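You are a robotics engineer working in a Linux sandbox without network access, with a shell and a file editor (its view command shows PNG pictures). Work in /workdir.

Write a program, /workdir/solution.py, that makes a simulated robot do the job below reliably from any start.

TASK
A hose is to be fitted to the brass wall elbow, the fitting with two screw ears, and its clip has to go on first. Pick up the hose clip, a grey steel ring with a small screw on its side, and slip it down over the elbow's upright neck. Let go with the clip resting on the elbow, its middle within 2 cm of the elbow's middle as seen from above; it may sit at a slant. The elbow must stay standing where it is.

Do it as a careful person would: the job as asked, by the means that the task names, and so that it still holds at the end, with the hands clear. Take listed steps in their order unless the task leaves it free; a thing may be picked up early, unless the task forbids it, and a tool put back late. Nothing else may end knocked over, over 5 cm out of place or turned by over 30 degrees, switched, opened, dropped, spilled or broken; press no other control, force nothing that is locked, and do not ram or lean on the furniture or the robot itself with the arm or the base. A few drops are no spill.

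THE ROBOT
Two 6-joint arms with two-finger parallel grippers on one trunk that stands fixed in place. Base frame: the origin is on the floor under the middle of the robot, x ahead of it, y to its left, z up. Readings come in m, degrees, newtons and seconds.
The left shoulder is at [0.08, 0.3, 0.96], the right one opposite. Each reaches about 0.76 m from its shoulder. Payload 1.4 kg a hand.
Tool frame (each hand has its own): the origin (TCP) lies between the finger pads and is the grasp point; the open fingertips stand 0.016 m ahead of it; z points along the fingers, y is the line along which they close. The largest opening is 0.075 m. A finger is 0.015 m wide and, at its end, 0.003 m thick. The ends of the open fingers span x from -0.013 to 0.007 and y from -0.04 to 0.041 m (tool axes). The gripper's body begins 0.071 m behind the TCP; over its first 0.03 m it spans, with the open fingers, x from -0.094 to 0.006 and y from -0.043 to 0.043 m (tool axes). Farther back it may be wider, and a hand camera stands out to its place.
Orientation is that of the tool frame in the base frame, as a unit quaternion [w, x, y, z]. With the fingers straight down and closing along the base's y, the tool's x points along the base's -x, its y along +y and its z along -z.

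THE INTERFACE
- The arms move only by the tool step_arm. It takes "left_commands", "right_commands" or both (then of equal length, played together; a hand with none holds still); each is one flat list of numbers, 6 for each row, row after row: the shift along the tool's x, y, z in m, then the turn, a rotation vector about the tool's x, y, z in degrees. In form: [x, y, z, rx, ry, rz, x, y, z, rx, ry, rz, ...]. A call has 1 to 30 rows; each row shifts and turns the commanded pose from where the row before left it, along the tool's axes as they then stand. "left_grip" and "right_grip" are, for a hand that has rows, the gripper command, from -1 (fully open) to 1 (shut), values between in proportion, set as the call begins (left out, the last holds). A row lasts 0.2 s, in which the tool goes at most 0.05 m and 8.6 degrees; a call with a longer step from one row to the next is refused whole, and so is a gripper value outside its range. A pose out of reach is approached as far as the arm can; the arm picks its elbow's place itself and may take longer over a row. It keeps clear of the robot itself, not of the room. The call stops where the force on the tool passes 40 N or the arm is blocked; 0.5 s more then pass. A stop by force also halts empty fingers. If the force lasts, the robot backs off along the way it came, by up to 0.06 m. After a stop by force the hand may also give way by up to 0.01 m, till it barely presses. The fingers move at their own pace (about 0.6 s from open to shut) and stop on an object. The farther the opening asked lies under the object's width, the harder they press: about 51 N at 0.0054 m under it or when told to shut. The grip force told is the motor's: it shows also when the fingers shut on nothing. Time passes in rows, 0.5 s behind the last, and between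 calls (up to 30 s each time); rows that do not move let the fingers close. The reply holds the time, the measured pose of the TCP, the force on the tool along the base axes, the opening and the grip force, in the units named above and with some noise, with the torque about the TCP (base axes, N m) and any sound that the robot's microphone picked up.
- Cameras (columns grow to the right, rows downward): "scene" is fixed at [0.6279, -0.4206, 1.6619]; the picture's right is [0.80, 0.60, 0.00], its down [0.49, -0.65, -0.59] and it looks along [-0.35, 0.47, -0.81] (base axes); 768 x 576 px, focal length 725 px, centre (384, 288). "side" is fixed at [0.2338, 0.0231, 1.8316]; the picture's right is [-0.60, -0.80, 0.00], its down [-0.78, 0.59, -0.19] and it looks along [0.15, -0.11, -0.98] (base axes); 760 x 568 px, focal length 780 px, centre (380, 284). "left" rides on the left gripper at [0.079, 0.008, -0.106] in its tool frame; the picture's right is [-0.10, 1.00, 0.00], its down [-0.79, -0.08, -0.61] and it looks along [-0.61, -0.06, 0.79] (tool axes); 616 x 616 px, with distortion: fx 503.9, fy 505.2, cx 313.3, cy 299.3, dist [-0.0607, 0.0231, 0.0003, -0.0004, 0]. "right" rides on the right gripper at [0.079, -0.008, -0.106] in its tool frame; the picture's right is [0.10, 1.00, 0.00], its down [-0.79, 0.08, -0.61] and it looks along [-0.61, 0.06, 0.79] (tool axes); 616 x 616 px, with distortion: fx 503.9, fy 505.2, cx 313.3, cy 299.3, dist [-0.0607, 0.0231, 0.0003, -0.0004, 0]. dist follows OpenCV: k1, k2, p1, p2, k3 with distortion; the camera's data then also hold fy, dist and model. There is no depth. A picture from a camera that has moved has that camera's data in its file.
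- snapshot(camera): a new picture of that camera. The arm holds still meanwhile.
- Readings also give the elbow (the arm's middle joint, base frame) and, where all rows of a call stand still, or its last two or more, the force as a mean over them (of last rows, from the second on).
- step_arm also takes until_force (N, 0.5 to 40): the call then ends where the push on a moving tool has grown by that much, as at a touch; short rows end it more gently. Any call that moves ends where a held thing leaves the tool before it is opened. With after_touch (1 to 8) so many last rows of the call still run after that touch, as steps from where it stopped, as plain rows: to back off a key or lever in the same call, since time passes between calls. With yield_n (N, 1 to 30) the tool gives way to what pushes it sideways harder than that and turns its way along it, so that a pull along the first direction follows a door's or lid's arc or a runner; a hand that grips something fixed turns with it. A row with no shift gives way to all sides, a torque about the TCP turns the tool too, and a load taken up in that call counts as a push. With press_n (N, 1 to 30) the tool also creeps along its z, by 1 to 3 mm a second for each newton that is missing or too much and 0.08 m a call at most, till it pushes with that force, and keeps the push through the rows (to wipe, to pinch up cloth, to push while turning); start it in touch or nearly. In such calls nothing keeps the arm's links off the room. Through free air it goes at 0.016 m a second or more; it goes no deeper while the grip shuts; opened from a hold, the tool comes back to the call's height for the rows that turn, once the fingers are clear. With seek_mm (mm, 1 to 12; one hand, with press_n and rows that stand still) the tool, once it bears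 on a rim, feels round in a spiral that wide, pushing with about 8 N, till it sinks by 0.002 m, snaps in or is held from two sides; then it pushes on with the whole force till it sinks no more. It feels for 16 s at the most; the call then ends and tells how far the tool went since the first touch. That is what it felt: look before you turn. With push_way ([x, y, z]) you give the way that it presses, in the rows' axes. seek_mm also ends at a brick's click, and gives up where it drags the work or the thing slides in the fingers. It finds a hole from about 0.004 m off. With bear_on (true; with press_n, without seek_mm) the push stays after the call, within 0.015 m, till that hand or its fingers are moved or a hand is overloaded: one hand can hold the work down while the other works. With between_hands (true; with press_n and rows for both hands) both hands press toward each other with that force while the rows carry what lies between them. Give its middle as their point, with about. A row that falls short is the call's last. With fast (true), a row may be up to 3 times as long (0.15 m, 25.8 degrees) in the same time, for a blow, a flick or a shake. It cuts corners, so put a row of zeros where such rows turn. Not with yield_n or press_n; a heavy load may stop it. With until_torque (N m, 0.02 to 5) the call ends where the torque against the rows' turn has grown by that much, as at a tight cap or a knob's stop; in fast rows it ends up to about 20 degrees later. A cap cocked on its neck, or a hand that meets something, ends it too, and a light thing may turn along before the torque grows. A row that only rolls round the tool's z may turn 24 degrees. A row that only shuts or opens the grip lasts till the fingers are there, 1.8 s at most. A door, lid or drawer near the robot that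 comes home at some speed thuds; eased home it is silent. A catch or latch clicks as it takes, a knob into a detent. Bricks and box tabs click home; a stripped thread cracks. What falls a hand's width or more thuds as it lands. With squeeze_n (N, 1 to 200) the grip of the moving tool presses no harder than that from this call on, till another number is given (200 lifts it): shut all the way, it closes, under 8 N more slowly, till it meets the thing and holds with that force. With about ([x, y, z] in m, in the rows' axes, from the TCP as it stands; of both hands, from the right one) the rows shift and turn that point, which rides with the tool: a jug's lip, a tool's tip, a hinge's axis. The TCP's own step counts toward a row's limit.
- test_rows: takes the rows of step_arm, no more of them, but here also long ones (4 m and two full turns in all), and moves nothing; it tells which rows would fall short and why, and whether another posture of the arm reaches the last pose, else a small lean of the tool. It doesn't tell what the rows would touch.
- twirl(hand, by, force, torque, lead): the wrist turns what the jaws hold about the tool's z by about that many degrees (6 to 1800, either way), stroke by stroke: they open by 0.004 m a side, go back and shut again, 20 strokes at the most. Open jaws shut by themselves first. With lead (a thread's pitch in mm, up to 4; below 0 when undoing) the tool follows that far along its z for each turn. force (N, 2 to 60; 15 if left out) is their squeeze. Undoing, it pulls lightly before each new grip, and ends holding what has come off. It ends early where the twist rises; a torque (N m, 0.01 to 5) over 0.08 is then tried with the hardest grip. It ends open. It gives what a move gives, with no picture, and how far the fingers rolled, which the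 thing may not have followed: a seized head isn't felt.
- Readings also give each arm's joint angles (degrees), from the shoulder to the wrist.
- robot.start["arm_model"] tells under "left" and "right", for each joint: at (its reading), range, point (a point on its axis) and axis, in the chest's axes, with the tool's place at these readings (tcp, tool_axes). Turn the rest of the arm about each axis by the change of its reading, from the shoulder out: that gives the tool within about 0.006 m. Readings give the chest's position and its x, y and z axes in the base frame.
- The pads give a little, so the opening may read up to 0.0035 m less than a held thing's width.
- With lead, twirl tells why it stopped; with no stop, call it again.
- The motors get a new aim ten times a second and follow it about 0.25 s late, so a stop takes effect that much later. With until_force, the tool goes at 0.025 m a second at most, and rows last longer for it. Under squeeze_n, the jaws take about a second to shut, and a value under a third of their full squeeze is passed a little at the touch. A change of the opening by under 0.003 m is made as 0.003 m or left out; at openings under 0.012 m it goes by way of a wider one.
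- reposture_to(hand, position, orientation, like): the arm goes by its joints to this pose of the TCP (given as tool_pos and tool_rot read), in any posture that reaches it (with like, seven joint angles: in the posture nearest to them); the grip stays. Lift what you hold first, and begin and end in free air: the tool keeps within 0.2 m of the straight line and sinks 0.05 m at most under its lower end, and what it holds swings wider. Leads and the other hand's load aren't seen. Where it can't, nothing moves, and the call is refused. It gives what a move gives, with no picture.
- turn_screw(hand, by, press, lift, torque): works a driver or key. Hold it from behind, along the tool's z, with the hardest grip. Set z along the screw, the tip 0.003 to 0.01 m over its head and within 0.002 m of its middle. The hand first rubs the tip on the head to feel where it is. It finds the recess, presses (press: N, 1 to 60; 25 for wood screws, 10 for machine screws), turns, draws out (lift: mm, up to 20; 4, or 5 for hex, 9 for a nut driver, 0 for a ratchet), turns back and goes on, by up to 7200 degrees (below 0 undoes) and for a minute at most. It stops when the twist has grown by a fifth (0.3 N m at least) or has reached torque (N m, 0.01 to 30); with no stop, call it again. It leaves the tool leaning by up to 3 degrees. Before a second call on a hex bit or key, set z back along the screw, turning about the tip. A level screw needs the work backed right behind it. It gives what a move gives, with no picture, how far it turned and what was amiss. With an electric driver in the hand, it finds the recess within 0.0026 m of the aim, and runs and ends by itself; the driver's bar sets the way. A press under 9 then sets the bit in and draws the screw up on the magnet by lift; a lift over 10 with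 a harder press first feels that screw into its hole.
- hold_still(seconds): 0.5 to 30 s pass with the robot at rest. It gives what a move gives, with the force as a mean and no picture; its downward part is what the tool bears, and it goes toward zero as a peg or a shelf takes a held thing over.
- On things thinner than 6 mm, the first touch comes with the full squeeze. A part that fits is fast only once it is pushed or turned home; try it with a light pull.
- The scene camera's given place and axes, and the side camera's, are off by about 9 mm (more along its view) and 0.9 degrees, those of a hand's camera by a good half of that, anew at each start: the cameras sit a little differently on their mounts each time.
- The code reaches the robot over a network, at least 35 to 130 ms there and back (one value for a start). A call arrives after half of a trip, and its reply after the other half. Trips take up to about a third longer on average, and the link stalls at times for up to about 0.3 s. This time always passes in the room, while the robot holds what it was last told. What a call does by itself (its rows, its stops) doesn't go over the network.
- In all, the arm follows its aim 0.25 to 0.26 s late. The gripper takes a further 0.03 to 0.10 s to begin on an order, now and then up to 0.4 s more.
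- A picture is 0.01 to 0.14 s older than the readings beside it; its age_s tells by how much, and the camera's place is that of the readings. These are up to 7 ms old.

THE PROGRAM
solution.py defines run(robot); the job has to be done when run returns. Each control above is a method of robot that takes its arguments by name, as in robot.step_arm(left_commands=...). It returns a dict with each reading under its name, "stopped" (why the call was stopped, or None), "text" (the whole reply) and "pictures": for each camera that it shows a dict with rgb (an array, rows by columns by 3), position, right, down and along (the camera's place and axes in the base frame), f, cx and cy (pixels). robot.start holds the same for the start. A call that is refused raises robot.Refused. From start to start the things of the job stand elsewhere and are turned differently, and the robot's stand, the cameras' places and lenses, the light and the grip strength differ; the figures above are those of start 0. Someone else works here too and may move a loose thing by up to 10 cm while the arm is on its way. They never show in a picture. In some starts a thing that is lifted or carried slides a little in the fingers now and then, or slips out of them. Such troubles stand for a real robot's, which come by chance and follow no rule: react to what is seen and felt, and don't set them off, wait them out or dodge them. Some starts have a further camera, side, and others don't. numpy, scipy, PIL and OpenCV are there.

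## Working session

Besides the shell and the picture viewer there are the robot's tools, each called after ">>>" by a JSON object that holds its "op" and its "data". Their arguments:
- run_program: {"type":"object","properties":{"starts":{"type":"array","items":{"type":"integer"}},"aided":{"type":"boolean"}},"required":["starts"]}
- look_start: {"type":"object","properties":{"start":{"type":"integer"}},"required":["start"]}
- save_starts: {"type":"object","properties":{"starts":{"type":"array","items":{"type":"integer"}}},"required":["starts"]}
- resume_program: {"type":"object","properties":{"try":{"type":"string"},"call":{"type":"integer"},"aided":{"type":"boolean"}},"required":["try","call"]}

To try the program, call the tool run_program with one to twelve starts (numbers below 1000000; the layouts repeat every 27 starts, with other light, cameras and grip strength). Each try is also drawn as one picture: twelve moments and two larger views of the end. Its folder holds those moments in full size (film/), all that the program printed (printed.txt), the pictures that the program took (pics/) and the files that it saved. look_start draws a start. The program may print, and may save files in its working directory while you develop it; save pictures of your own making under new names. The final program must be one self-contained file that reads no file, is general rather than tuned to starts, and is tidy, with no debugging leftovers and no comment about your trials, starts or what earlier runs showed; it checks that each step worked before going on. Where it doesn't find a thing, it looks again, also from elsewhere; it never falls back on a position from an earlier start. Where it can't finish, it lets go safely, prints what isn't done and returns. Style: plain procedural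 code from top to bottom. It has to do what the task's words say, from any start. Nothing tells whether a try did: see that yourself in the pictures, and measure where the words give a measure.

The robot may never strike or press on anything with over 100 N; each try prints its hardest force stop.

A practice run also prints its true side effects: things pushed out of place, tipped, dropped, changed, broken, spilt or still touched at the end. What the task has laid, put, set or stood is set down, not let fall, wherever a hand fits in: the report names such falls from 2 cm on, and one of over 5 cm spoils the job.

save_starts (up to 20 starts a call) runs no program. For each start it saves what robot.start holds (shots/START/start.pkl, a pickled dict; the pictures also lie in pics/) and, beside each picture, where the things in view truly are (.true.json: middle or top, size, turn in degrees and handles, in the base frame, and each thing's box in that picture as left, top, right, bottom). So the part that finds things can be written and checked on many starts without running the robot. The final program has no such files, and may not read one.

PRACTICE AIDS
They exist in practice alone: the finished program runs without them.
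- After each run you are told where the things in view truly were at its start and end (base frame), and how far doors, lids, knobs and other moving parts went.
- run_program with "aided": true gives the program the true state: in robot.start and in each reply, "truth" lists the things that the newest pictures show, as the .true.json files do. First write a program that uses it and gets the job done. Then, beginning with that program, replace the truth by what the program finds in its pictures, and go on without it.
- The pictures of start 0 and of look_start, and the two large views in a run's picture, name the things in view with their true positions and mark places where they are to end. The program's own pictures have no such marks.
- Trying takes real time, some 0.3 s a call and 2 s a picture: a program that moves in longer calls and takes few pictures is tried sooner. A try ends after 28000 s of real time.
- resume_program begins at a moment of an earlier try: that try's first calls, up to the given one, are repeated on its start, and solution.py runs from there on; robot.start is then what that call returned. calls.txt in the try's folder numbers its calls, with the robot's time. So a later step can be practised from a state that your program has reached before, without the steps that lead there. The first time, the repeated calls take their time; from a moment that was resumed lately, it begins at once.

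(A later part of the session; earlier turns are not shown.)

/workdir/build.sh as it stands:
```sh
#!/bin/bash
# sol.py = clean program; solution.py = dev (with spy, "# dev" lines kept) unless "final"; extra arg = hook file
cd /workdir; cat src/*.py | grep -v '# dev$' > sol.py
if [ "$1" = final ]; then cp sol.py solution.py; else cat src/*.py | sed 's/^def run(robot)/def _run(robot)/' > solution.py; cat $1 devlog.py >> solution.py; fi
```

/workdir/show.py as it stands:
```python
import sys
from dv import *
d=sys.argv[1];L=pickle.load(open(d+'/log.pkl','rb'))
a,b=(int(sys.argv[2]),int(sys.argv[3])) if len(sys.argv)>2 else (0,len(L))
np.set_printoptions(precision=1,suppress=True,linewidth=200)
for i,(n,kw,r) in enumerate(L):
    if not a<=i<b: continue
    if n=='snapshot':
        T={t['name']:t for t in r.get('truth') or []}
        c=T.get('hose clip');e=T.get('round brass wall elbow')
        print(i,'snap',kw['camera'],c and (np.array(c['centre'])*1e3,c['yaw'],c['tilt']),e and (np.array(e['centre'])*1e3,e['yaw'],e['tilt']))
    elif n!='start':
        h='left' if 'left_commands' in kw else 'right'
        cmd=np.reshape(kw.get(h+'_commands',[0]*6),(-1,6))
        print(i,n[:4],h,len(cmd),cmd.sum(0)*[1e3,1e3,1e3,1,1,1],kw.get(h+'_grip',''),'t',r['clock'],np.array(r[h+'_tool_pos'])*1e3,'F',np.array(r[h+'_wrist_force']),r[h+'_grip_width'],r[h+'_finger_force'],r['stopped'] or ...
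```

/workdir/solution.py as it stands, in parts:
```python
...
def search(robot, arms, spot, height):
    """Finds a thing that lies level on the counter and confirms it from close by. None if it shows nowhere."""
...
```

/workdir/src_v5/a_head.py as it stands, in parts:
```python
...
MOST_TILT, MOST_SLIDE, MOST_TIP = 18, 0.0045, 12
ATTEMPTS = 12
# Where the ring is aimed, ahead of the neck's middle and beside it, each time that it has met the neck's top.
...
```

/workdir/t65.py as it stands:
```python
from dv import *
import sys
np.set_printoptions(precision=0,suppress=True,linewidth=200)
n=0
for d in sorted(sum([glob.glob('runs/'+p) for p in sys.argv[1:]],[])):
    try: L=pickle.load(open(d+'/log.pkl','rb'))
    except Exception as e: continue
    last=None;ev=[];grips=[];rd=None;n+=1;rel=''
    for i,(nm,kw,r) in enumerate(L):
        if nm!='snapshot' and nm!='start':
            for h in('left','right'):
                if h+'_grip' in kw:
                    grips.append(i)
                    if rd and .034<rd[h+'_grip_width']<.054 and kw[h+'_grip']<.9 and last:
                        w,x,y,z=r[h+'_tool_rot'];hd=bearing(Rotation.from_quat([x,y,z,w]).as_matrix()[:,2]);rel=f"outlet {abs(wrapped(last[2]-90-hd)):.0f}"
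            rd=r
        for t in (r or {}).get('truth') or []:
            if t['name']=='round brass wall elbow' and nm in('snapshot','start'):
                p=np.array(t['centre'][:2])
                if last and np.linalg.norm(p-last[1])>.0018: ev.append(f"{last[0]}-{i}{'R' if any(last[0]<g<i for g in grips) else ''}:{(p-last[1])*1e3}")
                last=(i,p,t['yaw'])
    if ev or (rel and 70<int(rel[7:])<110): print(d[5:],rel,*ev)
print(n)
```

>>> {"op": "run_program", "data": {"starts": [296,323,350,281,308,285,286,289,290,292,294,295], "aided": true}}

```text
start 296: the program ran to its end; ended at 132 s after 71 calls; force stops 0; side effects: none; picture: runs/029_start296/film.png
truly, at the start (base frame, m): hose clip middle [0.574, 0.037, 0.906], turned -44.0 degrees; round brass wall elbow middle [0.489, 0.125, 0.917], turned -147.0 degrees; right door of the left cupboard middle [0.479, 0.251, 0.505], turned to 0.0 degrees (shut 0.0, open 108.0); scale power key middle [0.785, -0.38, 0.947], slid to -0.0 (shut 0.0, open 0.002); tare key middle [0.785, -0.425, 0.947], slid to -0.0 (shut 0.0, open 0.002); left door of the right cupboard middle [0.479, -0.151, 0.505], turned to 0.0 degrees (shut 0.0, open 108.0); tee bin middle [0.785, 0.475, 0.926], turned -90.0 degrees; sample key middle [0.785, -0.472, 0.947], slid to -0.0 (shut 0.0, open 0.002); copper coupling middle [0.775, -0.094, 0.909], turned -90.0 degrees; copper coupling middle [0.773, -0.07, 0.909], turned 178.0 degrees; copper coupling middle [0.751, -0.038, 0.909], turned -67.0 degrees; copper coupling middle [0.81, -0.144, 0.909], turned -93.0 degrees
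truly, at the end (base frame, m): hose clip middle [0.488, 0.118, 0.917], turned -16.0 degrees; round brass wall elbow middle [0.489, 0.125, 0.917], turned -147.0 degrees; short copper tube middle [0.566, -0.645, 0.912], turned -92.0 degrees; short copper tube middle [0.538, -0.68, 0.912], turned -88.0 degrees
truly, parts that move: right door of the left cupboard turns from 0 (shut) to 108 (open) degrees: 0 at the start, 0 to 0 on the way, 0 at the end; scale power key slides from 0 (shut) to 2 (open) mm: -0 at the start, -0 to -0 on the way, -0 at the end; tare key slides from 0 (shut) to 2 (open) mm: -0 at the start, -0 to -0 on the way, -0 at the end; left door of the right cupboard turns from 0 (shut) to 108 (open) degrees: 0 at the start, 0 to 0 on the way, 0 at the end; sample key slides from 0 (shut) to 2 (open) mm: -0 at the start, -0 to -0 on the way, -0 at the end
[10] Reaching for the clip with the right hand. | [13] The clip is not where it was, or the way to it is block | [17] Reaching for the clip with the right hand. | [21] The clip is not where it was, or the way to it is block | [22] Reaching for the clip with the left hand. | [26] The clip is not where it was, or the way to it is block | [26] Reaching for the clip with the left hand. | [70] The clip rests round the neck, 2 mm off its middle. | [71] Done.

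start 323: the program ran to its end; ended at 124 s after 62 calls; force stops 0; side effects: none; picture: runs/029_start323/film.png
truly, at the start (base frame, m): hose clip middle [0.574, 0.037, 0.906], turned -44.0 degrees; round brass wall elbow middle [0.489, 0.125, 0.917], turned -147.0 degrees; short copper tube middle [0.566, -0.645, 0.912], turned -92.0 degrees; right door of the left cupboard middle [0.479, 0.251, 0.505], turned to 0.0 degrees (shut 0.0, open 108.0); scale power key middle [0.785, -0.38, 0.947], slid to -0.0 (shut 0.0, open 0.002); tube tray middle [0.58, -0.66, 0.911], turned -90.0 degrees; short copper tube middle [0.538, -0.68, 0.912], turned -88.0 degrees; tare key middle [0.785, -0.425, 0.947], slid to -0.0 (shut 0.0, open 0.002); left door of the right cupboard middle [0.479, -0.151, 0.505], turned to 0.0 degrees (shut 0.0, open 108.0); long copper tube middle [0.594, -0.666, 0.912], turned -89.0 degrees; long copper tube middle [0.622, -0.66, 0.912], turned -90.0 degrees; tee bin middle [0.785, 0.475, 0.926], turned -90.0 degrees; sample key middle [0.785, -0.472, 0.947], slid to -0.0 (shut 0.0, open 0.002); copper coupling middle [0.775, -0.094, 0.909], turned -90.0 degrees; copper coupling middle [0.773, -0.07, 0.909], turned 178.0 degrees; copper coupling middle [0.751, -0.038, 0.909], turned -67.0 degrees
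truly, at the end (base frame, m): hose clip middle [0.488, 0.118, 0.917], turned -15.0 degrees; round brass wall elbow middle [0.489, 0.125, 0.917], turned -147.0 degrees; short copper tube middle [0.566, -0.645, 0.912], turned -92.0 degrees; short copper tube middle [0.538, -0.68, 0.912], turned -88.0 degrees; tube tray middle [0.58, -0.66, 0.911], turned -90.0 degrees
truly, parts that move: right door of the left cupboard turns from 0 (shut) to 108 (open) degrees: 0 at the start, 0 to 0 on the way, 0 at the end; scale power key slides from 0 (shut) to 2 (open) mm: -0 at the start, -0 to -0 on the way, -0 at the end; tare key slides from 0 (shut) to 2 (open) mm: -0 at the start, -0 to -0 on the way, -0 at the end; left door of the right cupboard turns from 0 (shut) to 108 (open) degrees: 0 at the start, 0 to 0 on the way, 0 at the end; sample key slides from 0 (shut) to 2 (open) mm: -0 at the start, -0 to -0 on the way, -0 at the end
[10] Reaching for the clip with the right hand. | [15] The clip is not where it was, or the way to it is block | [15] Reaching for the clip with the left hand. | [61] The clip rests round the neck, 0 mm off its middle. | [62] Done.

start 350: the program ran to its end; ended at 158 s after 104 calls; force stops 0; side effects: none; picture: runs/029_start350/film.png
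truly, at the start (base frame, m): hose clip middle [0.574, 0.037, 0.906], turned -44.0 degrees; round brass wall elbow middle [0.489, 0.125, 0.917], turned -147.0 degrees; right door of the left cupboard middle [0.479, 0.251, 0.505], turned to 0.0 degrees (shut 0.0, open 108.0); scale power key middle [0.785, -0.38, 0.947], slid to -0.0 (shut 0.0, open 0.002); left door of the right cupboard middle [0.479, -0.151, 0.505], turned to 0.0 degrees (shut 0.0, open 108.0); tee bin middle [0.785, 0.475, 0.926], turned -90.0 degrees; copper coupling middle [0.775, -0.094, 0.909], turned -90.0 degrees; copper coupling middle [0.773, -0.07, 0.909], turned 178.0 degrees; copper coupling middle [0.751, -0.038, 0.909], turned -67.0 degrees; copper coupling middle [0.81, -0.144, 0.909], turned -93.0 degrees
truly, at the end (base frame, m): hose clip middle [0.488, 0.118, 0.917], turned -16.0 degrees; round brass wall elbow middle [0.489, 0.125, 0.917], turned -147.0 degrees; tube tray middle [0.58, -0.66, 0.911], turned -90.0 degrees
truly, parts that move: right door of the left cupboard turns from 0 (shut) to 108 (open) degrees: 0 at the start, 0 to 0 on the way, 0 at the end; scale power key slides from 0 (shut) to 2 (open) mm: -0 at the start, -0 to -0 on the way, -0 at the end; left door of the right cupboard turns from 0 (shut) to 108 (open) degrees: 0 at the start, 0 to 0 on the way, 0 at the end
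t where it was, or the way to it is block | [17] Reaching for the clip with the left hand. | [20] The clip is not where it was, or the way to it is block | [20] Reaching for the clip with the left hand. | [27] The clip is not where it was, or the way to it is block | [29] Reaching for the clip with the left hand. | [31] The clip is not where it was, or the way to it is block | [31] Reaching for the clip with the left hand. | [103] The clip rests round the neck, 2 mm off its middle. | [104] Done.

start 281: the program ran to its end; ended at 195 s after 108 calls; force stops 0; side effects: none; picture: runs/029_start281/film.png
truly, at the start (base frame, m): hose clip middle [0.579, -0.073, 0.906], turned -3.0 degrees; round brass wall elbow middle [0.5, 0.121, 0.917], turned -158.0 degrees; left door of the right cupboard middle [0.429, -0.201, 0.505], turned to 0.0 degrees (shut 0.0, open 108.0); right door of the left cupboard middle [0.429, 0.201, 0.505], turned to 0.0 degrees (shut 0.0, open 108.0); copper coupling middle [0.725, -0.144, 0.909], turned -90.0 degrees; copper coupling middle [0.701, -0.088, 0.909], turned -67.0 degrees; tee bin middle [0.735, 0.425, 0.926], turned -90.0 degrees
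truly, at the end (base frame, m): hose clip middle [0.5, 0.115, 0.917], turned -17.0 degrees; round brass wall elbow middle [0.5, 0.121, 0.917], turned -158.0 degrees; short copper tube middle [0.516, -0.695, 0.912], turned -92.0 degrees
truly, parts that move: left door of the right cupboard turns from 0 (shut) to 108 (open) degrees: 0 at the start, 0 to 0 on the way, 0 at the end; right door of the left cupboard turns from 0 (shut) to 108 (open) degrees: 0 at the start, 0 to 0 on the way, 0 at the end
[10] Reaching for the clip with the right hand. | [17] The clip is not where it was, or the way to it is block | [18] Reaching for the clip with the right hand. | [40] The clip cannot be fitted as it is held; setting it dow | [57] Reaching for the clip with the left hand. | [107] The clip rests round the neck, 1 mm off its middle. | [108] Done.

start 308: the program ran to its end; ended at 114 s after 60 calls; force stops 0; side effects: none; picture: runs/029_start308/film.png
truly, at the start (base frame, m): hose clip middle [0.579, -0.073, 0.906], turned -3.0 degrees; round brass wall elbow middle [0.5, 0.121, 0.917], turned -158.0 degrees; left door of the right cupboard middle [0.429, -0.201, 0.505], turned to 0.0 degrees (shut 0.0, open 108.0); right door of the left cupboard middle [0.429, 0.201, 0.505], turned to 0.0 degrees (shut 0.0, open 108.0); copper coupling middle [0.725, -0.144, 0.909], turned -90.0 degrees; copper coupling middle [0.701, -0.088, 0.909], turned -67.0 degrees; short copper tube middle [0.516, -0.695, 0.912], turned -92.0 degrees; tee bin middle [0.735, 0.425, 0.926], turned -90.0 degrees
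truly, at the end (base frame, m): hose clip middle [0.5, 0.115, 0.917], turned -26.0 degrees; round brass wall elbow middle [0.5, 0.121, 0.917], turned -158.0 degrees; short copper tube middle [0.516, -0.695, 0.912], turned -92.0 degrees; short copper tube middle [0.488, -0.73, 0.912], turned -88.0 degrees
truly, parts that move: left door of the right cupboard turns from 0 (shut) to 108 (open) degrees: 0 at the start, 0 to 0 on the way, 0 at the end; right door of the left cupboard turns from 0 (shut) to 108 (open) degrees: 0 at the start, 0 to 0 on the way, 0 at the end; scale power key slides from 0 (shut) to 2 (open) mm: -0 at the start, -0 to -0 on the way, -0 at the end
[10] Reaching for the clip with the right hand. | [59] The clip rests round the neck, 2 mm off its middle. | [60] Done.

start 285: the program ran to its end; ended at 299 s after 165 calls; force stops 0; side effects: none; picture: runs/029_start285/film.png
truly, at the start (base frame, m): hose clip middle [0.573, -0.066, 0.906], turned -130.0 degrees; round brass wall elbow middle [0.498, 0.077, 0.917], turned 46.0 degrees; left door of the right cupboard middle [0.429, -0.201, 0.505], turned to 0.0 degrees (shut 0.0, open 108.0); right door of the left cupboard middle [0.429, 0.201, 0.505], turned to 0.0 degrees (shut 0.0, open 108.0); copper coupling middle [0.725, -0.144, 0.909], turned -90.0 degrees; copper coupling middle [0.701, -0.088, 0.909], turned -67.0 degrees
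truly, at the end (base frame, m): hose clip middle [0.494, 0.076, 0.917], turned 139.0 degrees; round brass wall elbow middle [0.498, 0.076, 0.917], turned 46.0 degrees; short copper tube middle [0.516, -0.695, 0.912], turned -92.0 degrees
truly, parts that move: left door of the right cupboard turns from 0 (shut) to 108 (open) degrees: 0 at the start, 0 to 0 on the way, 0 at the end; right door of the left cupboard turns from 0 (shut) to 108 (open) degrees: 0 at the start, 0 to 0 on the way, 0 at the end; tare key slides from 0 (shut) to 2 (open) mm: -0 at the start, -0 to -0 on the way, -0 at the end; sample key slides from 0 (shut) to 2 (open) mm: -0 at the start, -0 to -0 on the way, -0 at the end; scale power key slides from 0 (shut) to 2 (open) mm: -0 at the start, -0 to -0 on the way, -0 at the end
[10] Reaching for the clip with the right hand. | [32] The clip is not in the fingers. | [62] The clip stands on its edge; tipping it over. | [71] Reaching for the clip with the right hand. | [91] The clip cannot be fitted as it is held; setting it dow | [109] Reaching for the clip with the right hand. | [164] The clip rests round the neck, 2 mm off its middle. | [165] Done.

start 286: the program ran to its end; ended at 108 s after 68 calls; force stops 0; side effects: none; picture: runs/029_start286/film.png
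truly, at the start (base frame, m): hose clip middle [0.567, -0.044, 0.906], turned 75.0 degrees; round brass wall elbow middle [0.623, 0.172, 0.917], turned 69.0 degrees; right door of the left cupboard middle [0.429, 0.251, 0.505], turned to 0.0 degrees (shut 0.0, open 108.0); short copper tube middle [0.516, -0.645, 0.912], turned -92.0 degrees; short copper tube middle [0.488, -0.68, 0.912], turned -88.0 degrees; tube tray middle [0.53, -0.66, 0.911], turned -90.0 degrees; left door of the right cupboard middle [0.429, -0.151, 0.505], turned to 0.0 degrees (shut 0.0, open 108.0); long copper tube middle [0.544, -0.666, 0.912], turned -89.0 degrees; scale power key middle [0.735, -0.38, 0.947], slid to -0.0 (shut 0.0, open 0.002); long copper tube middle [0.572, -0.66, 0.912], turned -90.0 degrees
truly, at the end (base frame, m): hose clip middle [0.624, 0.175, 0.919], turned 104.0 degrees; round brass wall elbow middle [0.623, 0.172, 0.917], turned 69.0 degrees; short copper tube middle [0.516, -0.645, 0.912], turned -92.0 degrees; short copper tube middle [0.488, -0.68, 0.912], turned -88.0 degrees; tube tray middle [0.53, -0.66, 0.911], turned -90.0 degrees; long copper tube middle [0.544, -0.666, 0.912], turned -89.0 degrees; long copper tube middle [0.572, -0.66, 0.912], turned -90.0 degrees
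truly, parts that move: right door of the left cupboard turns from 0 (shut) to 108 (open) degrees: 0 at the start, 0 to 0 on the way, 0 at the end; left door of the right cupboard turns from 0 (shut) to 108 (open) degrees: 0 at the start, 0 to 0 on the way, 0 at the end; scale power key slides from 0 (shut) to 2 (open) mm: -0 at the start, -0 to -0 on the way, -0 at the end; tare key slides from 0 (shut) to 2 (open) mm: -0 at the start, -0 to -0 on the way, -0 at the end
[10] Reaching for the clip with the left hand. | [14] The clip is not where it was, or the way to it is block | [15] Reaching for the clip with the left hand. | [67] The clip rests round the neck, 2 mm off its middle. | [68] Done.

start 289: the program ran to its end; ended at 86 s after 58 calls; force stops 0; side effects: none; picture: runs/029_start289/film.png
truly, at the start (base frame, m): hose clip middle [0.511, -0.243, 0.906], turned -179.0 degrees; round brass wall elbow middle [0.48, -0.076, 0.917], turned -154.0 degrees; left door of the right cupboard middle [0.429, -0.251, 0.505], turned to 0.0 degrees (shut 0.0, open 108.0); copper coupling middle [0.701, -0.138, 0.909], turned -67.0 degrees; right door of the left cupboard middle [0.429, 0.151, 0.505], turned to 0.0 degrees (shut 0.0, open 108.0); copper coupling middle [0.689, -0.103, 0.909], turned -113.0 degrees; copper coupling middle [0.725, -0.194, 0.909], turned -90.0 degrees; hand brush middle [0.6, 0.35, 0.553], turned -86.0 degrees; copper coupling middle [0.723, -0.17, 0.909], turned 178.0 degrees; tee bin middle [0.735, 0.375, 0.926], turned -90.0 degrees; copper coupling middle [0.707, -0.109, 0.909], turned -111.0 degrees; copper coupling middle [0.724, -0.147, 0.909], turned -90.0 degrees
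truly, at the end (base frame, m): hose clip middle [0.479, -0.075, 0.92], turned -154.0 degrees; round brass wall elbow middle [0.48, -0.076, 0.917], turned -154.0 degrees; bench rag middle [0.516, 0.708, 0.901], its own corners [[0.413, 0.842, 0.901], [0.409, 0.585, 0.901], [0.611, 0.578, 0.901], [0.616, 0.834, 0.902]], 100% lying open
truly, parts that move: left door of the right cupboard turns from 0 (shut) to 108 (open) degrees: 0 at the start, 0 to 0 on the way, 0 at the end; right door of the left cupboard turns from 0 (shut) to 108 (open) degrees: 0 at the start, 0 to 0 on the way, 0 at the end
[11] Reaching for the clip with the right hand. | [57] The clip rests round the neck, 1 mm off its middle. | [58] Done.

start 290: the program ran to its end; ended at 102 s after 61 calls; force stops 0; side effects: none; picture: runs/029_start290/film.png
truly, at the start (base frame, m): hose clip middle [0.433, -0.13, 0.906], turned -5.0 degrees; round brass wall elbow middle [0.536, -0.196, 0.917], turned -160.0 degrees; right door of the left cupboard middle [0.429, 0.201, 0.505], turned to 0.0 degrees (shut 0.0, open 108.0); left door of the right cupboard middle [0.429, -0.201, 0.505], turned to 0.0 degrees (shut 0.0, open 108.0); tee bin middle [0.735, 0.425, 0.926], turned -90.0 degrees; short copper tube middle [0.516, -0.695, 0.912], turned -92.0 degrees; copper coupling middle [0.725, -0.144, 0.909], turned -90.0 degrees; copper coupling middle [0.701, -0.088, 0.909], turned -67.0 degrees
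truly, at the end (base frame, m): hose clip middle [0.535, -0.201, 0.917], turned -52.0 degrees; round brass wall elbow middle [0.536, -0.196, 0.917], turned -160.0 degrees; short copper tube middle [0.516, -0.695, 0.912], turned -92.0 degrees
truly, parts that move: right door of the left cupboard turns from 0 (shut) to 108 (open) degrees: 0 at the start, 0 to 0 on the way, 0 at the end; left door of the right cupboard turns from 0 (shut) to 108 (open) degrees: 0 at the start, 0 to 0 on the way, 0 at the end
[10] Reaching for the clip with the right hand. | [60] The clip rests round the neck, 1 mm off its middle. | [61] Done.

start 292: the program ran to its end; ended at 101 s after 63 calls; force stops 0; side effects: none; picture: runs/029_start292/film.png
truly, at the start (base frame, m): hose clip middle [0.461, -0.11, 0.906], turned 27.0 degrees; round brass wall elbow middle [0.392, -0.073, 0.917], turned 79.0 degrees; copper coupling middle [0.651, -0.138, 0.909], turned -67.0 degrees; copper coupling middle [0.675, -0.194, 0.909], turned -90.0 degrees; tee bin middle [0.685, 0.375, 0.926], turned -90.0 degrees; copper coupling middle [0.639, -0.103, 0.909], turned -113.0 degrees; copper coupling middle [0.673, -0.17, 0.909], turned 178.0 degrees; left door of the right cupboard middle [0.379, -0.251, 0.505], turned to 0.0 degrees (shut 0.0, open 108.0); copper coupling middle [0.674, -0.147, 0.909], turned -90.0 degrees; copper coupling middle [0.657, -0.109, 0.909], turned -111.0 degrees; copper coupling middle [0.697, -0.197, 0.909], turned -71.0 degrees; copper coupling middle [0.71, -0.244, 0.909], turned -93.0 degrees; copper coupling middle [0.675, -0.116, 0.909], turned -112.0 degrees; right door of the left cupboard middle [0.379, 0.151, 0.505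], turned to 0.0 degrees (shut 0.0, open 108.0); copper coupling middle [0.66, -0.08, 0.909], turned -109.0 degrees; copper slip coupling middle [0.719, -0.217, 0.909], turned -163.0 degrees
truly, at the end (base frame, m): hose clip middle [0.393, -0.072, 0.92], turned 79.0 degrees; round brass wall elbow middle [0.392, -0.073, 0.917], turned 79.0 degrees; tee bin middle [0.685, 0.375, 0.926], turned -90.0 degrees; copper coupling middle [0.675, -0.194, 0.909], turned -90.0 degrees; copper coupling middle [0.651, -0.138, 0.909], turned -67.0 degrees; copper coupling middle [0.673, -0.17, 0.909], turned 178.0 degrees
truly, parts that move: left door of the right cupboard turns from 0 (shut) to 108 (open) degrees: 0 at the start, 0 to 0 on the way, 0 at the end; right door of the left cupboard turns from 0 (shut) to 108 (open) degrees: 0 at the start, 0 to 0 on the way, 0 at the end
[10] Reaching for the clip with the right hand. | [62] The clip rests round the neck, 1 mm off its middle. | [63] Done.

start 294: the program ran to its end; ended at 118 s after 62 calls; force stops 0; side effects: none; picture: runs/029_start294/film.png
truly, at the start (base frame, m): hose clip middle [0.617, -0.084, 0.906], turned -106.0 degrees; round brass wall elbow middle [0.545, -0.19, 0.917], turned -67.0 degrees; left door of the right cupboard middle [0.429, -0.251, 0.505], turned to 0.0 degrees (shut 0.0, open 108.0); right door of the left cupboard middle [0.429, 0.151, 0.505], turned to 0.0 degrees (shut 0.0, open 108.0); copper coupling middle [0.701, -0.138, 0.909], turned -67.0 degrees; copper coupling middle [0.689, -0.103, 0.909], turned -113.0 degrees; copper coupling middle [0.725, -0.194, 0.909], turned -90.0 degrees; tee bin middle [0.735, 0.375, 0.926], turned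 -90.0 degrees; copper coupling middle [0.723, -0.17, 0.909], turned 178.0 degrees; copper coupling middle [0.707, -0.109, 0.909], turned -111.0 degrees; copper coupling middle [0.724, -0.147, 0.909], turned -90.0 degrees
truly, at the end (base frame, m): hose clip middle [0.543, -0.187, 0.92], turned -117.0 degrees; round brass wall elbow middle [0.544, -0.19, 0.917], turned -67.0 degrees; bench rag middle [0.516, 0.708, 0.901], its own corners [[0.413, 0.842, 0.901], [0.409, 0.585, 0.901], [0.611, 0.578, 0.901], [0.616, 0.834, 0.902]], 100% lying open
truly, parts that move: left door of the right cupboard turns from 0 (shut) to 108 (open) degrees: 0 at the start, 0 to 0 on the way, 0 at the end; right door of the left cupboard turns from 0 (shut) to 108 (open) degrees: 0 at the start, 0 to 0 on the way, 0 at the end
[10] Reaching for the clip with the right hand. | [61] The clip rests round the neck, 3 mm off its middle. | [62] Done.

start 295: the program ran to its end; ended at 99 s after 63 calls; force stops 0; side effects: none; picture: runs/029_start295/film.png
truly, at the start (base frame, m): hose clip middle [0.449, 0.055, 0.906], turned -64.0 degrees; round brass wall elbow middle [0.447, 0.127, 0.917], turned 79.0 degrees; right door of the left cupboard middle [0.379, 0.251, 0.505], turned to 0.0 degrees (shut 0.0, open 108.0); left door of the right cupboard middle [0.379, -0.151, 0.505], turned to 0.0 degrees (shut 0.0, open 108.0); tee bin middle [0.685, 0.475, 0.926], turned -90.0 degrees; copper coupling middle [0.675, -0.094, 0.909], turned -90.0 degrees; copper coupling middle [0.673, -0.07, 0.909], turned 178.0 degrees; copper coupling middle [0.651, -0.038, 0.909], turned -67.0 degrees; copper coupling middle [0.71, -0.144, 0.909], turned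 -93.0 degrees; copper coupling middle [0.697, -0.097, 0.909], turned -71.0 degrees; copper slip coupling middle [0.668, 0.047, 0.909], turned -110.0 degrees; copper coupling middle [0.685, 0.071, 0.909], turned -176.0 degrees; copper coupling middle [0.674, -0.047, 0.909], turned -90.0 degrees; copper coupling middle [0.639, -0.003, 0.909], turned -113.0 degrees
truly, at the end (base frame, m): hose clip middle [0.441, 0.124, 0.917], turned -34.0 degrees; round brass wall elbow middle [0.447, 0.127, 0.917], turned 79.0 degrees; short copper tube middle [0.466, -0.645, 0.912], turned -92.0 degrees; short copper tube middle [0.438, -0.68, 0.912], turned -88.0 degrees; tube tray middle [0.48, -0.66, 0.911], turned -90.0 degrees; long copper tube middle [0.494, -0.666, 0.912], turned -89.0 degrees; scale power key middle [0.685, -0.38, 0.947], slid to -0.0 (shut 0.0, open 0.002); tare key middle [0.685, -0.425, 0.947], slid to -0.0 (shut 0.0, open 0.002); tee bin middle [0.685, 0.475, 0.926], turned -90.0 degrees
truly, parts that move: right door of the left cupboard turns from 0 (shut) to 108 (open) degrees: 0 at the start, 0 to 0 on the way, 0 at the end; left door of the right cupboard turns from 0 (shut) to 108 (open) degrees: 0 at the start, 0 to 0 on the way, 0 at the end; scale power key slides from 0 (shut) to 2 (open) mm: -0 at the start, -0 to -0 on the way, -0 at the end; tare key slides from 0 (shut) to 2 (open) mm: -0 at the start, -0 to -0 on the way, -0 at the end
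[10] Reaching for the clip with the left hand. | [62] The clip rests round the neck, 3 mm off its middle. | [63] Done.
```

```bash
cd /workdir && export OMP_NUM_THREADS=1; python t65.py '029*'; head -32 runs/029_start350/trace.txt | cut -c1-100; python show.py runs/029_start350 9 36 | cut -c1-140; head -18 runs/029_start296/trace.txt | cut -c1-100; python show.py runs/029_start296 9 28 | grep snap | cut -c1-70; grep -B3 "cannot be" runs/029_*/trace.txt | cut -c1-120
```

```text
029_start285 outlet 84
029_start289 outlet 81
029_start290 outlet 96
029_start308 outlet 71
12
[10] Reaching for the clip with the right hand.
[10]   at [0.579 0.045] 43 167
[13] The clip is not where it was, or the way to it is blocked.
[17] Reaching for the clip with the left hand.
[17]   at [0.579 0.035] 34 -28
[20] The clip is not where it was, or the way to it is blocked.
[20] Reaching for the clip with the left hand.
[20]   at [0.579 0.043] 34 90
[22]   fingertips 91.7 mm over the counter, 10.1 mm off the way, score 0.68
[24]   fingertips 47.6 mm over the counter, 15.1 mm off the way, score 0.69
[27] The clip is not where it was, or the way to it is blocked.
[29] Reaching for the clip with the left hand.
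[29]   at [0.494 0.021] 22 2
[31] The clip is not where it was, or the way to it is blocked.
[31] Reaching for the clip with the left hand.
[31]   at [0.493 0.023] 22 90
[33]   fingertips 84.1 mm over the counter, 3.8 mm off the way, score 0.67
[35]   fingertips 44.6 mm over the counter, 5.7 mm off the way, score 0.73
[38]   fingertips 36.1 mm over the counter, 1.8 mm off the way, score 0.74
[40]   fingertips 18.9 mm over the counter, 0.9 mm off the way, score 0.78
[42]   fingertips 10.3 mm over the counter, 0.8 mm off the way, score 0.77
[44]   fingertips 4.4 mm over the counter, 1.0 mm off the way, score 0.74
[46]   fingertips 3.9 mm over the counter, 0.4 mm off the way, score 0.74
[48]   fingertips 6.9 mm over the counter, 1.7 mm off the way, score 0.76
[50]   fingertips 1.8 mm over the counter, 1.4 mm off the way, score 0.75
[55]   held 0.71 [-0.1 -0.   0.1] 0
[57]   held 0.66 [-0.1 -0.   0.1] 0
[59]   held 0.65 [-0.1 -0.   0.1] 0
[59]   gap 22.9 off 4.2 -2.4 slant 0.3 pushed 0.0 score 0.59
[61]   held 0.66 [-0.1 -0.   0.1] 0
[61]   gap 16.4 off -0.5 0.4 slant 0.4 pushed 0.0 score 0.57
[63]   held 0.67 [-0.1 -0.   0.1] 0
9 step left 6 [-87.1 -31.8  40.3   3.5  -6.    3.2]  t 23.9 [ 497.2   70.  1026.9] F [-10.5   4.   -6.1] 0.075 0.0 
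10 snap left (array([574.,  37., 906.]), -44.0, 0) (array([489., 125., 917.]), -147.0, 0)
11 step left 12 [ 241.5  233.3 -101.8  -13.7   13.7  -38. ]  t 30.9 [ 277.6  349.1 1015.7] F [5.4 1.9 3.8] 0.075 0.1 
12 step right 18 [-208.4  297.7  161.3  -22.3  -24.   -39.4]  t 35.1 [491.2  -7.2 981.7] F [-7.3 -5.6 -2.8] 0.075 0.1 
13 snap right (array([574.,  37., 906.]), -44.0, 0) (array([489., 125., 917.]), -147.0, 0)
14 snap side (array([574.,  37., 906.]), -44.0, 0) (array([489., 125., 917.]), -147.0, 0)
15 snap scene (array([574.,  37., 906.]), -44.0, 0) (array([489., 125., 917.]), -147.0, 0)
16 step right 3 [-41.6  -5.7 -28.6  -0.5   7.3  -2.2]  t 41.4 [ 507.2   -0.5 1032.9] F [-3.  -1.8 -1.8] 0.075 0.0 
17 snap right (array([574.,  37., 906.]), -44.0, 0) (array([489., 125., 917.]), -147.0, 0)
18 step right 13 [ 277.2 -277.4  -92.5   21.9   22.8   41.8]  t 48.4 [ 278.5 -344.5  992.4] F [ 2.7 -0.8  1.8] 0.075 0.1 
19 step left 17 [-210.9 -284.5  128.2   12.7  -17.5   26.7]  t 52.3 [511.2  50.5 999.9] F [-6.5  4.  -2.9] 0.075 0.0 
20 snap left (array([574.,  37., 906.]), -44.0, 0) (array([489., 125., 917.]), -147.0, 0)
21 step left 7 [  1.   43.4 -11.4  14.4  -0.3  24.2]  t 59.3 [ 526.4   92.7 1005. ] F [-11.9   2.8  -4.8] 0.075 0.0 
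22 snap left (array([574.,  37., 906.]), -44.0, 0) (array([489., 125., 917.]), -147.0, 0)
23 step left 3 [-3.   2.9 51.2 -0.   0.7 -0.4]  t 60.8 [545.9  73.4 963.7] F [-11.    4.6  -4.3] 0.075 0.0 
24 snap left (array([561.,  34., 906.]), -45.0, 0) (array([489., 125., 917.]), -147.0, 0)
25 step left 3 [0. 0. 0. 0. 0. 0.] -0.7066666666666668 t 63.1 [548.   72.6 964.3] F [-6.7  2.5 -1.2] 0.0633 0.1 
26 step left 7 [-14.7  -2.8  27.2  -0.4  -1.6  -1.6]  t 65.0 [565.3  49.9 951.1] F [-11.    5.2  -2.8] 0.0633 0.1 
27 snap left (array([489.,  17., 906.]), -65.0, 0) (array([489., 125., 917.]), -147.0, 0)
28 step left 4 [-12.5  -4.3 -29.2  -0.1  -0.2   0.1]  t 70.6 [558.6  53.1 972.4] F [-2.3  1.2 -1.1] 0.0633 0.0 
29 step left 3 [0. 0. 0. 0. 0. 0.] -1.0 t 72.4 [558.9  53.6 972.3] F [-0.9 -0.4  1.1] 0.075 0.1 
30 step left 6 [ 58.3 -73.6 -47.6  -5.1  13.5  -9.5]  t 74.3 [457.4  42.9 990.5] F [11.7 -5.8  4.4] 0.075 0.1 
31 snap left (array([489.,  17., 906.]), -65.0, 0) (array([489., 125., 917.]), -147.0, 0)
32 step left 8 [-1.6 25.  -4.5 12.2  0.6 30.6]  t 76.9 [ 473.9   62.  1000.7] F [ 6.9 -3.6  3.1] 0.075 0.1 
33 snap left (array([489.,  17., 906.]), -65.0, 0) (array([489., 125., 917.]), -147.0, 0)
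34 step left 9 [-9.1  3.  47.4  1.3 -0.4  0.7]  t 79.6 [485.5  40.4 962.2] F [-7.4  4.1 -1.7] 0.075 0.1 
35 snap left (array([489.,  17., 906.]), -65.0, 0) (array([489., 125., 917.]), -147.0, 0)
[10] Reaching for the clip with the right hand.
[10]   at [0.579 0.044] 43 167
[13] The clip is not where it was, or the way to it is blocked.
[17] Reaching for the clip with the right hand.
[17]   at [0.582 0.039] 46 167
[19]   fingertips 83.2 mm over the counter, 8.7 mm off the way, score 0.37
[21] The clip is not where it was, or the way to it is blocked.
[22] Reaching for the clip with the left hand.
[22]   at [ 0.542 -0.003] 31 90
[26] The clip is not where it was, or the way to it is blocked.
[26] Reaching for the clip with the left hand.
[26]   at [ 0.517 -0.021] 28 90
[28]   fingertips 77.6 mm over the counter, 5.3 mm off the way, score 0.71
[30]   fingertips 52.1 mm over the counter, 4.8 mm off the way, score 0.74
[32]   fingertips 36.0 mm over the counter, 1.6 mm off the way, score 0.75
[35]   fingertips 21.0 mm over the counter, 1.2 mm off the way, score 0.77
[37]   fingertips 9.0 mm over the counter, 1.4 mm off the way, score 0.77
[39]   fingertips 8.0 mm over the counter, 0.9 mm off the way, score 0.78
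10 snap left (array([574.,  37., 906.]), -44.0, 0) (array([489., 125.,
13 snap right (array([574.,  37., 906.]), -44.0, 0) (array([489., 125.
14 snap side (array([574.,  37., 906.]), -44.0, 0) (array([489., 125.,
15 snap scene (array([574.,  37., 906.]), -44.0, 0) (array([489., 125.
17 snap right (array([574.,  37., 906.]), -44.0, 0) (array([489., 125.
19 snap right (array([574.,  37., 906.]), -44.0, 0) (array([489., 125.
21 snap right (array([535.,  -4., 906.]), -44.0, 0) (array([489., 125.
26 snap left (array([512., -27., 906.]), -44.0, 0) (array([489., 125.,
runs/029_start281/trace.txt-[33]   fingertips 1.8 mm over the counter, 0.9 mm off the way, score 0.48
runs/029_start281/trace.txt-[38]   held 0.37 [-0.3  0.2  1. ] 5
runs/029_start281/trace.txt-[40]   held 0.36 [-8.   0.5 13.3] 7
runs/029_start281/trace.txt:[40] The clip cannot be fitted as it is held; setting it down.
--
runs/029_start285/trace.txt-[84]   fingertips 4.8 mm over the counter, 1.8 mm off the way, score 0.51
runs/029_start285/trace.txt-[86]   fingertips 2.5 mm over the counter, 1.4 mm off the way, score 0.52
runs/029_start285/trace.txt-[91]   held None None None
runs/029_start285/trace.txt:[91] The clip cannot be fitted as it is held; setting it down.
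```

```bash
cd /workdir && export OMP_NUM_THREADS=1; python show.py runs/029_start281 33 43 | cut -c1-140;  python show.py runs/029_start285 85 94 | cut -c1-140; cat t53.py | head -20; python t53.py 029_start281:36,38,40 029_start285:86,89,91 029_start350:13,17,29
```

```text
33 snap right (array([526., -69., 906.]), -22.0, 0) (array([500., 121., 917.]), -158.0, 0)
34 step right 3 [0. 0. 0. 0. 0. 0.] 1.0 t 85.7 [524.9 -65.2 920.7] F [1.  0.8 2.4] 0.0392 21.6 
35 hold right 1 [0. 0. 0. 0. 0. 0.]  t 87.1 [524.9 -65.2 920.7] F [1.1 0.1 1.7] 0.0392 22.0 
36 snap right (array([526., -68., 906.]), -24.0, 0) (array([500., 121., 917.]), -158.0, 0)
37 step right 7 [-48.6  -6.9 -58.6   0.6  -1.3  -0.3]  t 89.6 [524.5 -65.7 979.1] F [ 1.2 -0.1 -2. ] 0.0392 21.8 
38 snap right (array([525., -68., 963.]), -23.0, 3) (array([500., 121., 917.]), -158.0, 0)
39 step right 10 [-85.8 137.1  62.3   5.6   0.9   7.4]  t 92.5 [494.3 105.5 991.4] F [-2.7 -3.4  0.1] 0.039 20.4 
40 snap right (array([498., 102., 970.]), -32.0, 16) (array([500., 121., 917.]), -158.0, 0)
41 step right 11 [  55.4 -103.4  -34.8    7.6   -0.1    8.3]  t 95.6 [505.1 -13.5 980.4] F [6.8 4.7 2.6] 0.0388 22.6 
42 step right 4 [17.7  3.4 39.4 -0.2  1.3 -0.3]  t 97.0 [514.4  -9.2 951.1] F [-4.  -2.4  0. ] 0.0388 22.9 
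85 step right 2 [ 8.2 -1.2 12.5 -0.5  1.2  0.2]  t 173.8 [537.8 -33.8 917. ] F [-1.7 -1.   0.8] 0.064 0.1 
86 snap right (array([538., -32., 905.]), 155.0, 175) (array([498.,  77., 917.]), 46.0, 0)
87 step right 3 [0. 0. 0. 0. 0. 0.] 1.0 t 177.1 [539.  -32.9 915.9] F [2.7 2.  2.6] 0.0392 23.3 
88 hold right 1 [0. 0. 0. 0. 0. 0.]  t 178.5 [539.  -32.8 915.8] F [2.5 1.6 1. ] 0.0392 23.2 
89 snap right (array([538., -31., 905.]), 155.0, 175) (array([498.,  77., 917.]), 46.0, 0)
90 step right 7 [-43.6  -1.5 -62.3   0.4  -1.2  -0.3]  t 181.1 [538.9 -34.7 989.9] F [-13.   -6.2  -5.2] 0.039 22.0 
91 snap right (array([539., -30., 971.]), 154.0, 155) (array([498.,  77., 917.]), 46.0, 0)
92 step right 6 [13.5  5.9  9.3 12.4  1.2 17.3]  t 183.3 [531.1 -34.9 966.3] F [7.3 2.8 1.4] 0.039 21.9 
93 step right 3 [ 6.  -2.6 20.5  0.2 -1.5  0.4]  t 184.5 [537.  -33.  947.3] F [ 4.   1.7 -0.1] 0.039 21.9 
from dv import *
import sys
ims=[]
for d,idxs in [(a.split(':')[0],a.split(':')[1].split(',')) for a in sys.argv[1:]]:
    L=pickle.load(open('runs/'+d+'/log.pkl','rb'))
    for i in map(int,idxs):
        n,kw,r=L[i]
        while n!='snapshot': i+=1;n,kw,r=L[i]
        pic=r['pictures'][kw['camera']];v=view_of(pic);T={t['name']:t for t in r.get('truth') or []}
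        c=T.get('hose clip') or T.get('round brass wall elbow')
        px=np.round(project(v,np.array(c['centre']))) if c else np.array([308,200])
        ims.append(crop(pic,v,[],r=100,k=2,txt=f"{d[-2:]} {i} {kw['camera']} tilt {T.get('hose clip',{}).get('tilt')}",c=px,flip=kw['camera'] in('left','right')))
while len(ims)%4: ims.append(ims[0]*0)
cv2.imwrite('v/a.png',np.vstack([np.hstack(ims[i:i+4]) for i in range(0,len(ims),4)]))
```

View /workdir/v/a.png

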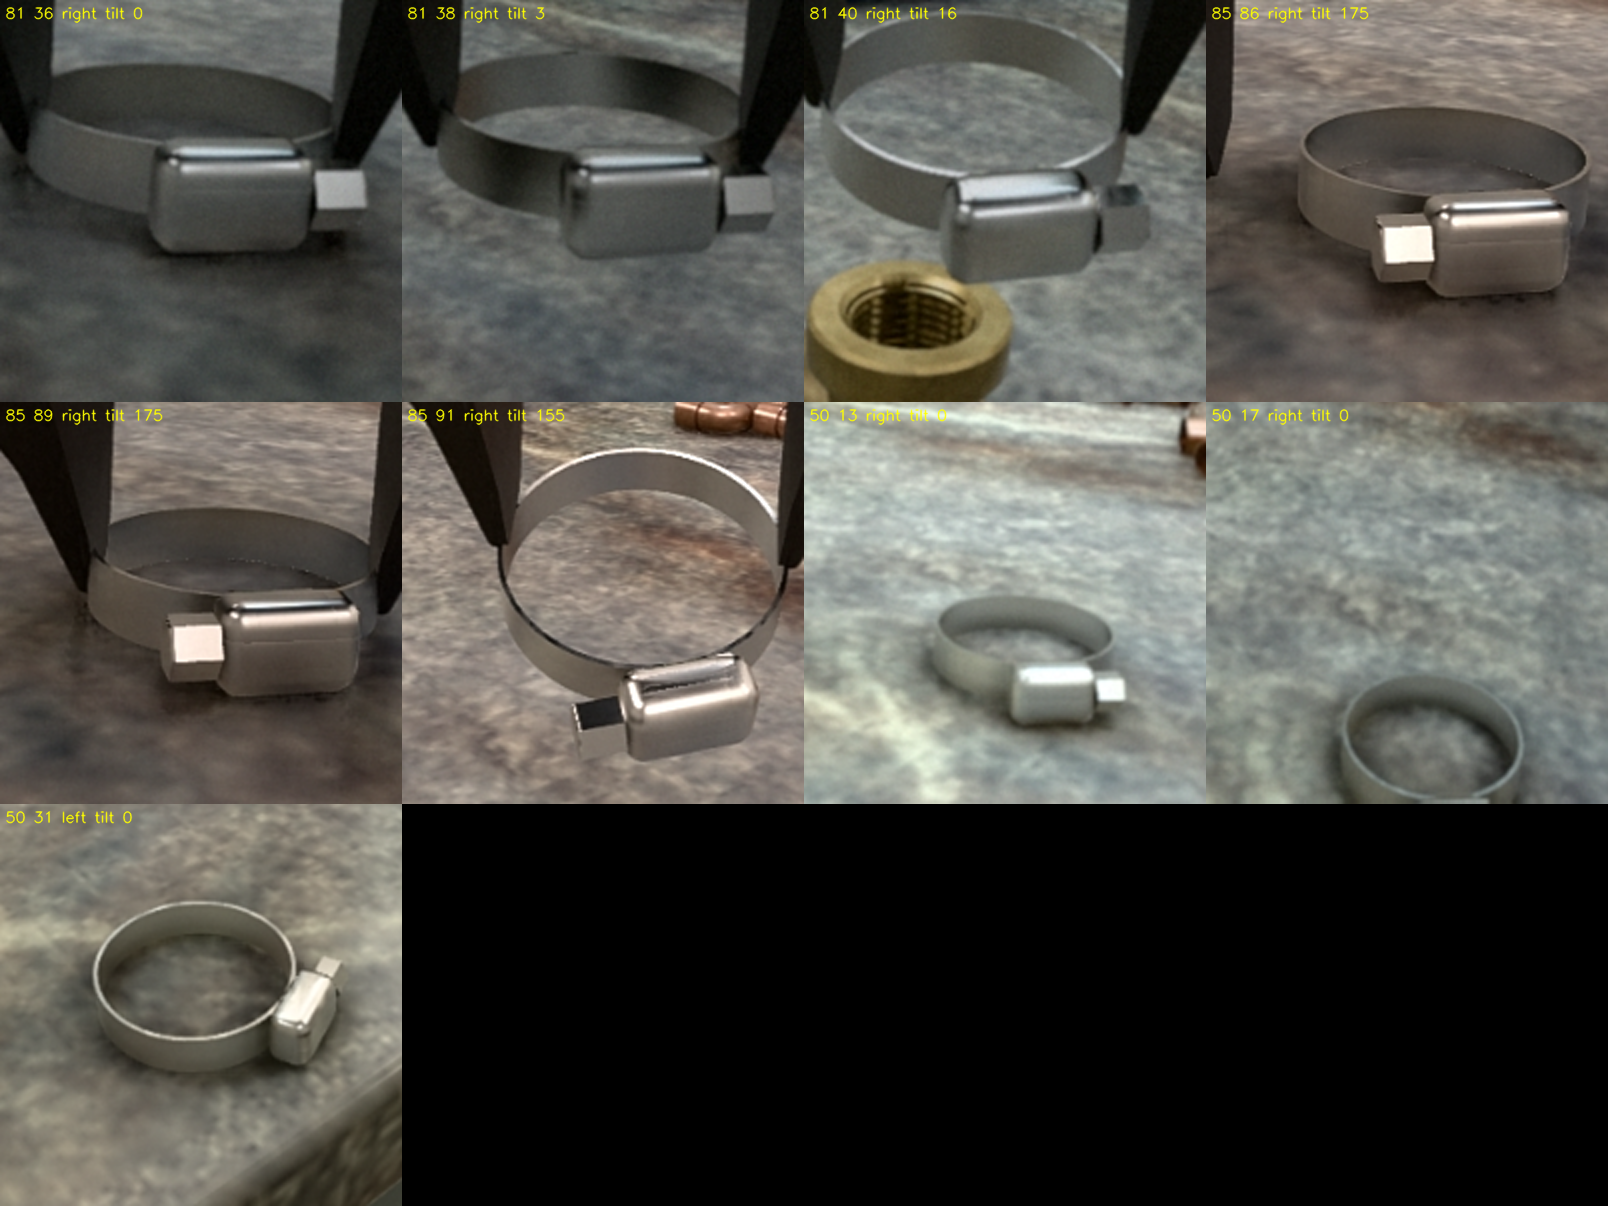

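```bash
cd /workdir && sed -i 's/^ATTEMPTS = 12/ATTEMPTS = 16/' src/a_head.py && ./build.sh final && python - <<'E'
import ast,re,collections
src=open('solution.py').read();t=ast.parse(src)
names=collections.Counter(n.id for n in ast.walk(t) if isinstance(n,ast.Name) and isinstance(n.ctx,ast.Load))
for n in t.body:
    if isinstance(n,ast.FunctionDef):
        if not names[n.name]: print('unused fn',n.name)
        loads={x.id for x in ast.walk(n) if isinstance(x,ast.Name) and isinstance(x.ctx,ast.Load)}
        for x in ast.walk(n):
            if isinstance(x,ast.Name) and isinstance(x.ctx,ast.Store) and x.id not in loads and x.id!='_': print('unused local',n.name,x.id)
        for a in n.args.args:
            if a.arg not in loads: print('unused arg',n.name,a.arg)
    elif isinstance(n,ast.Assign):
        for x in ast.walk(n.targets[0]):
            if isinstance(x,ast.Name) and not names[x.id]: print('unused const',x.id)
L=src.split('\n');print(len(L),'lines; longest',sorted(((len(l),i+1) for i,l in enumerate(L)),reverse=True)[:14])
print([l for l in L if re.search(r'\b(dev|trial|start\d|debug|open\(|pickle|truth)\b',l)])
print(sum(len(l)>120 for l in L))
E
grep -n "print(" solution.py; grep -n "#" solution.py | grep -v -- "-----" | cut -c1-150
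```

```text
1021 lines; longest [(139, 615), (136, 152), (133, 596), (133, 308), (130, 980), (129, 151), (129, 121), (128, 534), (128, 450), (128, 398), (128, 252), (127, 855), (127, 485), (127, 349)]
[]
37
823:        print("The clip stands on its edge; tipping it over.")
957:            print("The clip hangs on the top of the neck.")
960:            print(f"The clip rests round the neck, {1000 * apart(clip['centre'], seen['centre']):.0f} mm off its middle.")
983:            print("No hand can get round the clip where it lies.")
988:        print(f"Reaching for the clip with the {arm['hand']} hand.")
993:            print("The clip is not where it was, or the way to it is blocked.")
1000:            print("The clip is not in the fingers.")
1002:            print("The clip cannot be fitted as it is held; setting it down.")
1020:    print(f"Not done: {undone}." if undone else "Done.")
17:# The clip's frame lies in the middle of its upper rim, with x toward the screw.
19:# The elbow's frame lies in the middle of its top face, with x along the side outlet.
22:# The lowest corner of the fingers, in the tool frame.
25:# The joints that move, and how far friction makes each of them trail its command.
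28:# Heights over the counter: of the fingertips for looking and for the grasp, and of the carried ring's lower edge.
30:# Places that the hand cameras look at to cover the counter within reach.
32:# How far the hand may lean outward: more lean gives more reach, but brings the camera down to the counter.
34:# The most that the arm's readings may be tilted, and the most that the clip may slide and tip in the fingers.
37:# Where the ring is aimed, ahead of the neck's middle and beside it, each time that it has met the neck's top.
40:# What a picture shows on the inner side of an edge.
133:# The parts of the half-open hand that come lowest, in the tool frame: fingers and camera.
934:        # A finger that still presses on the outlet would drag the elbow along as it opens.
```

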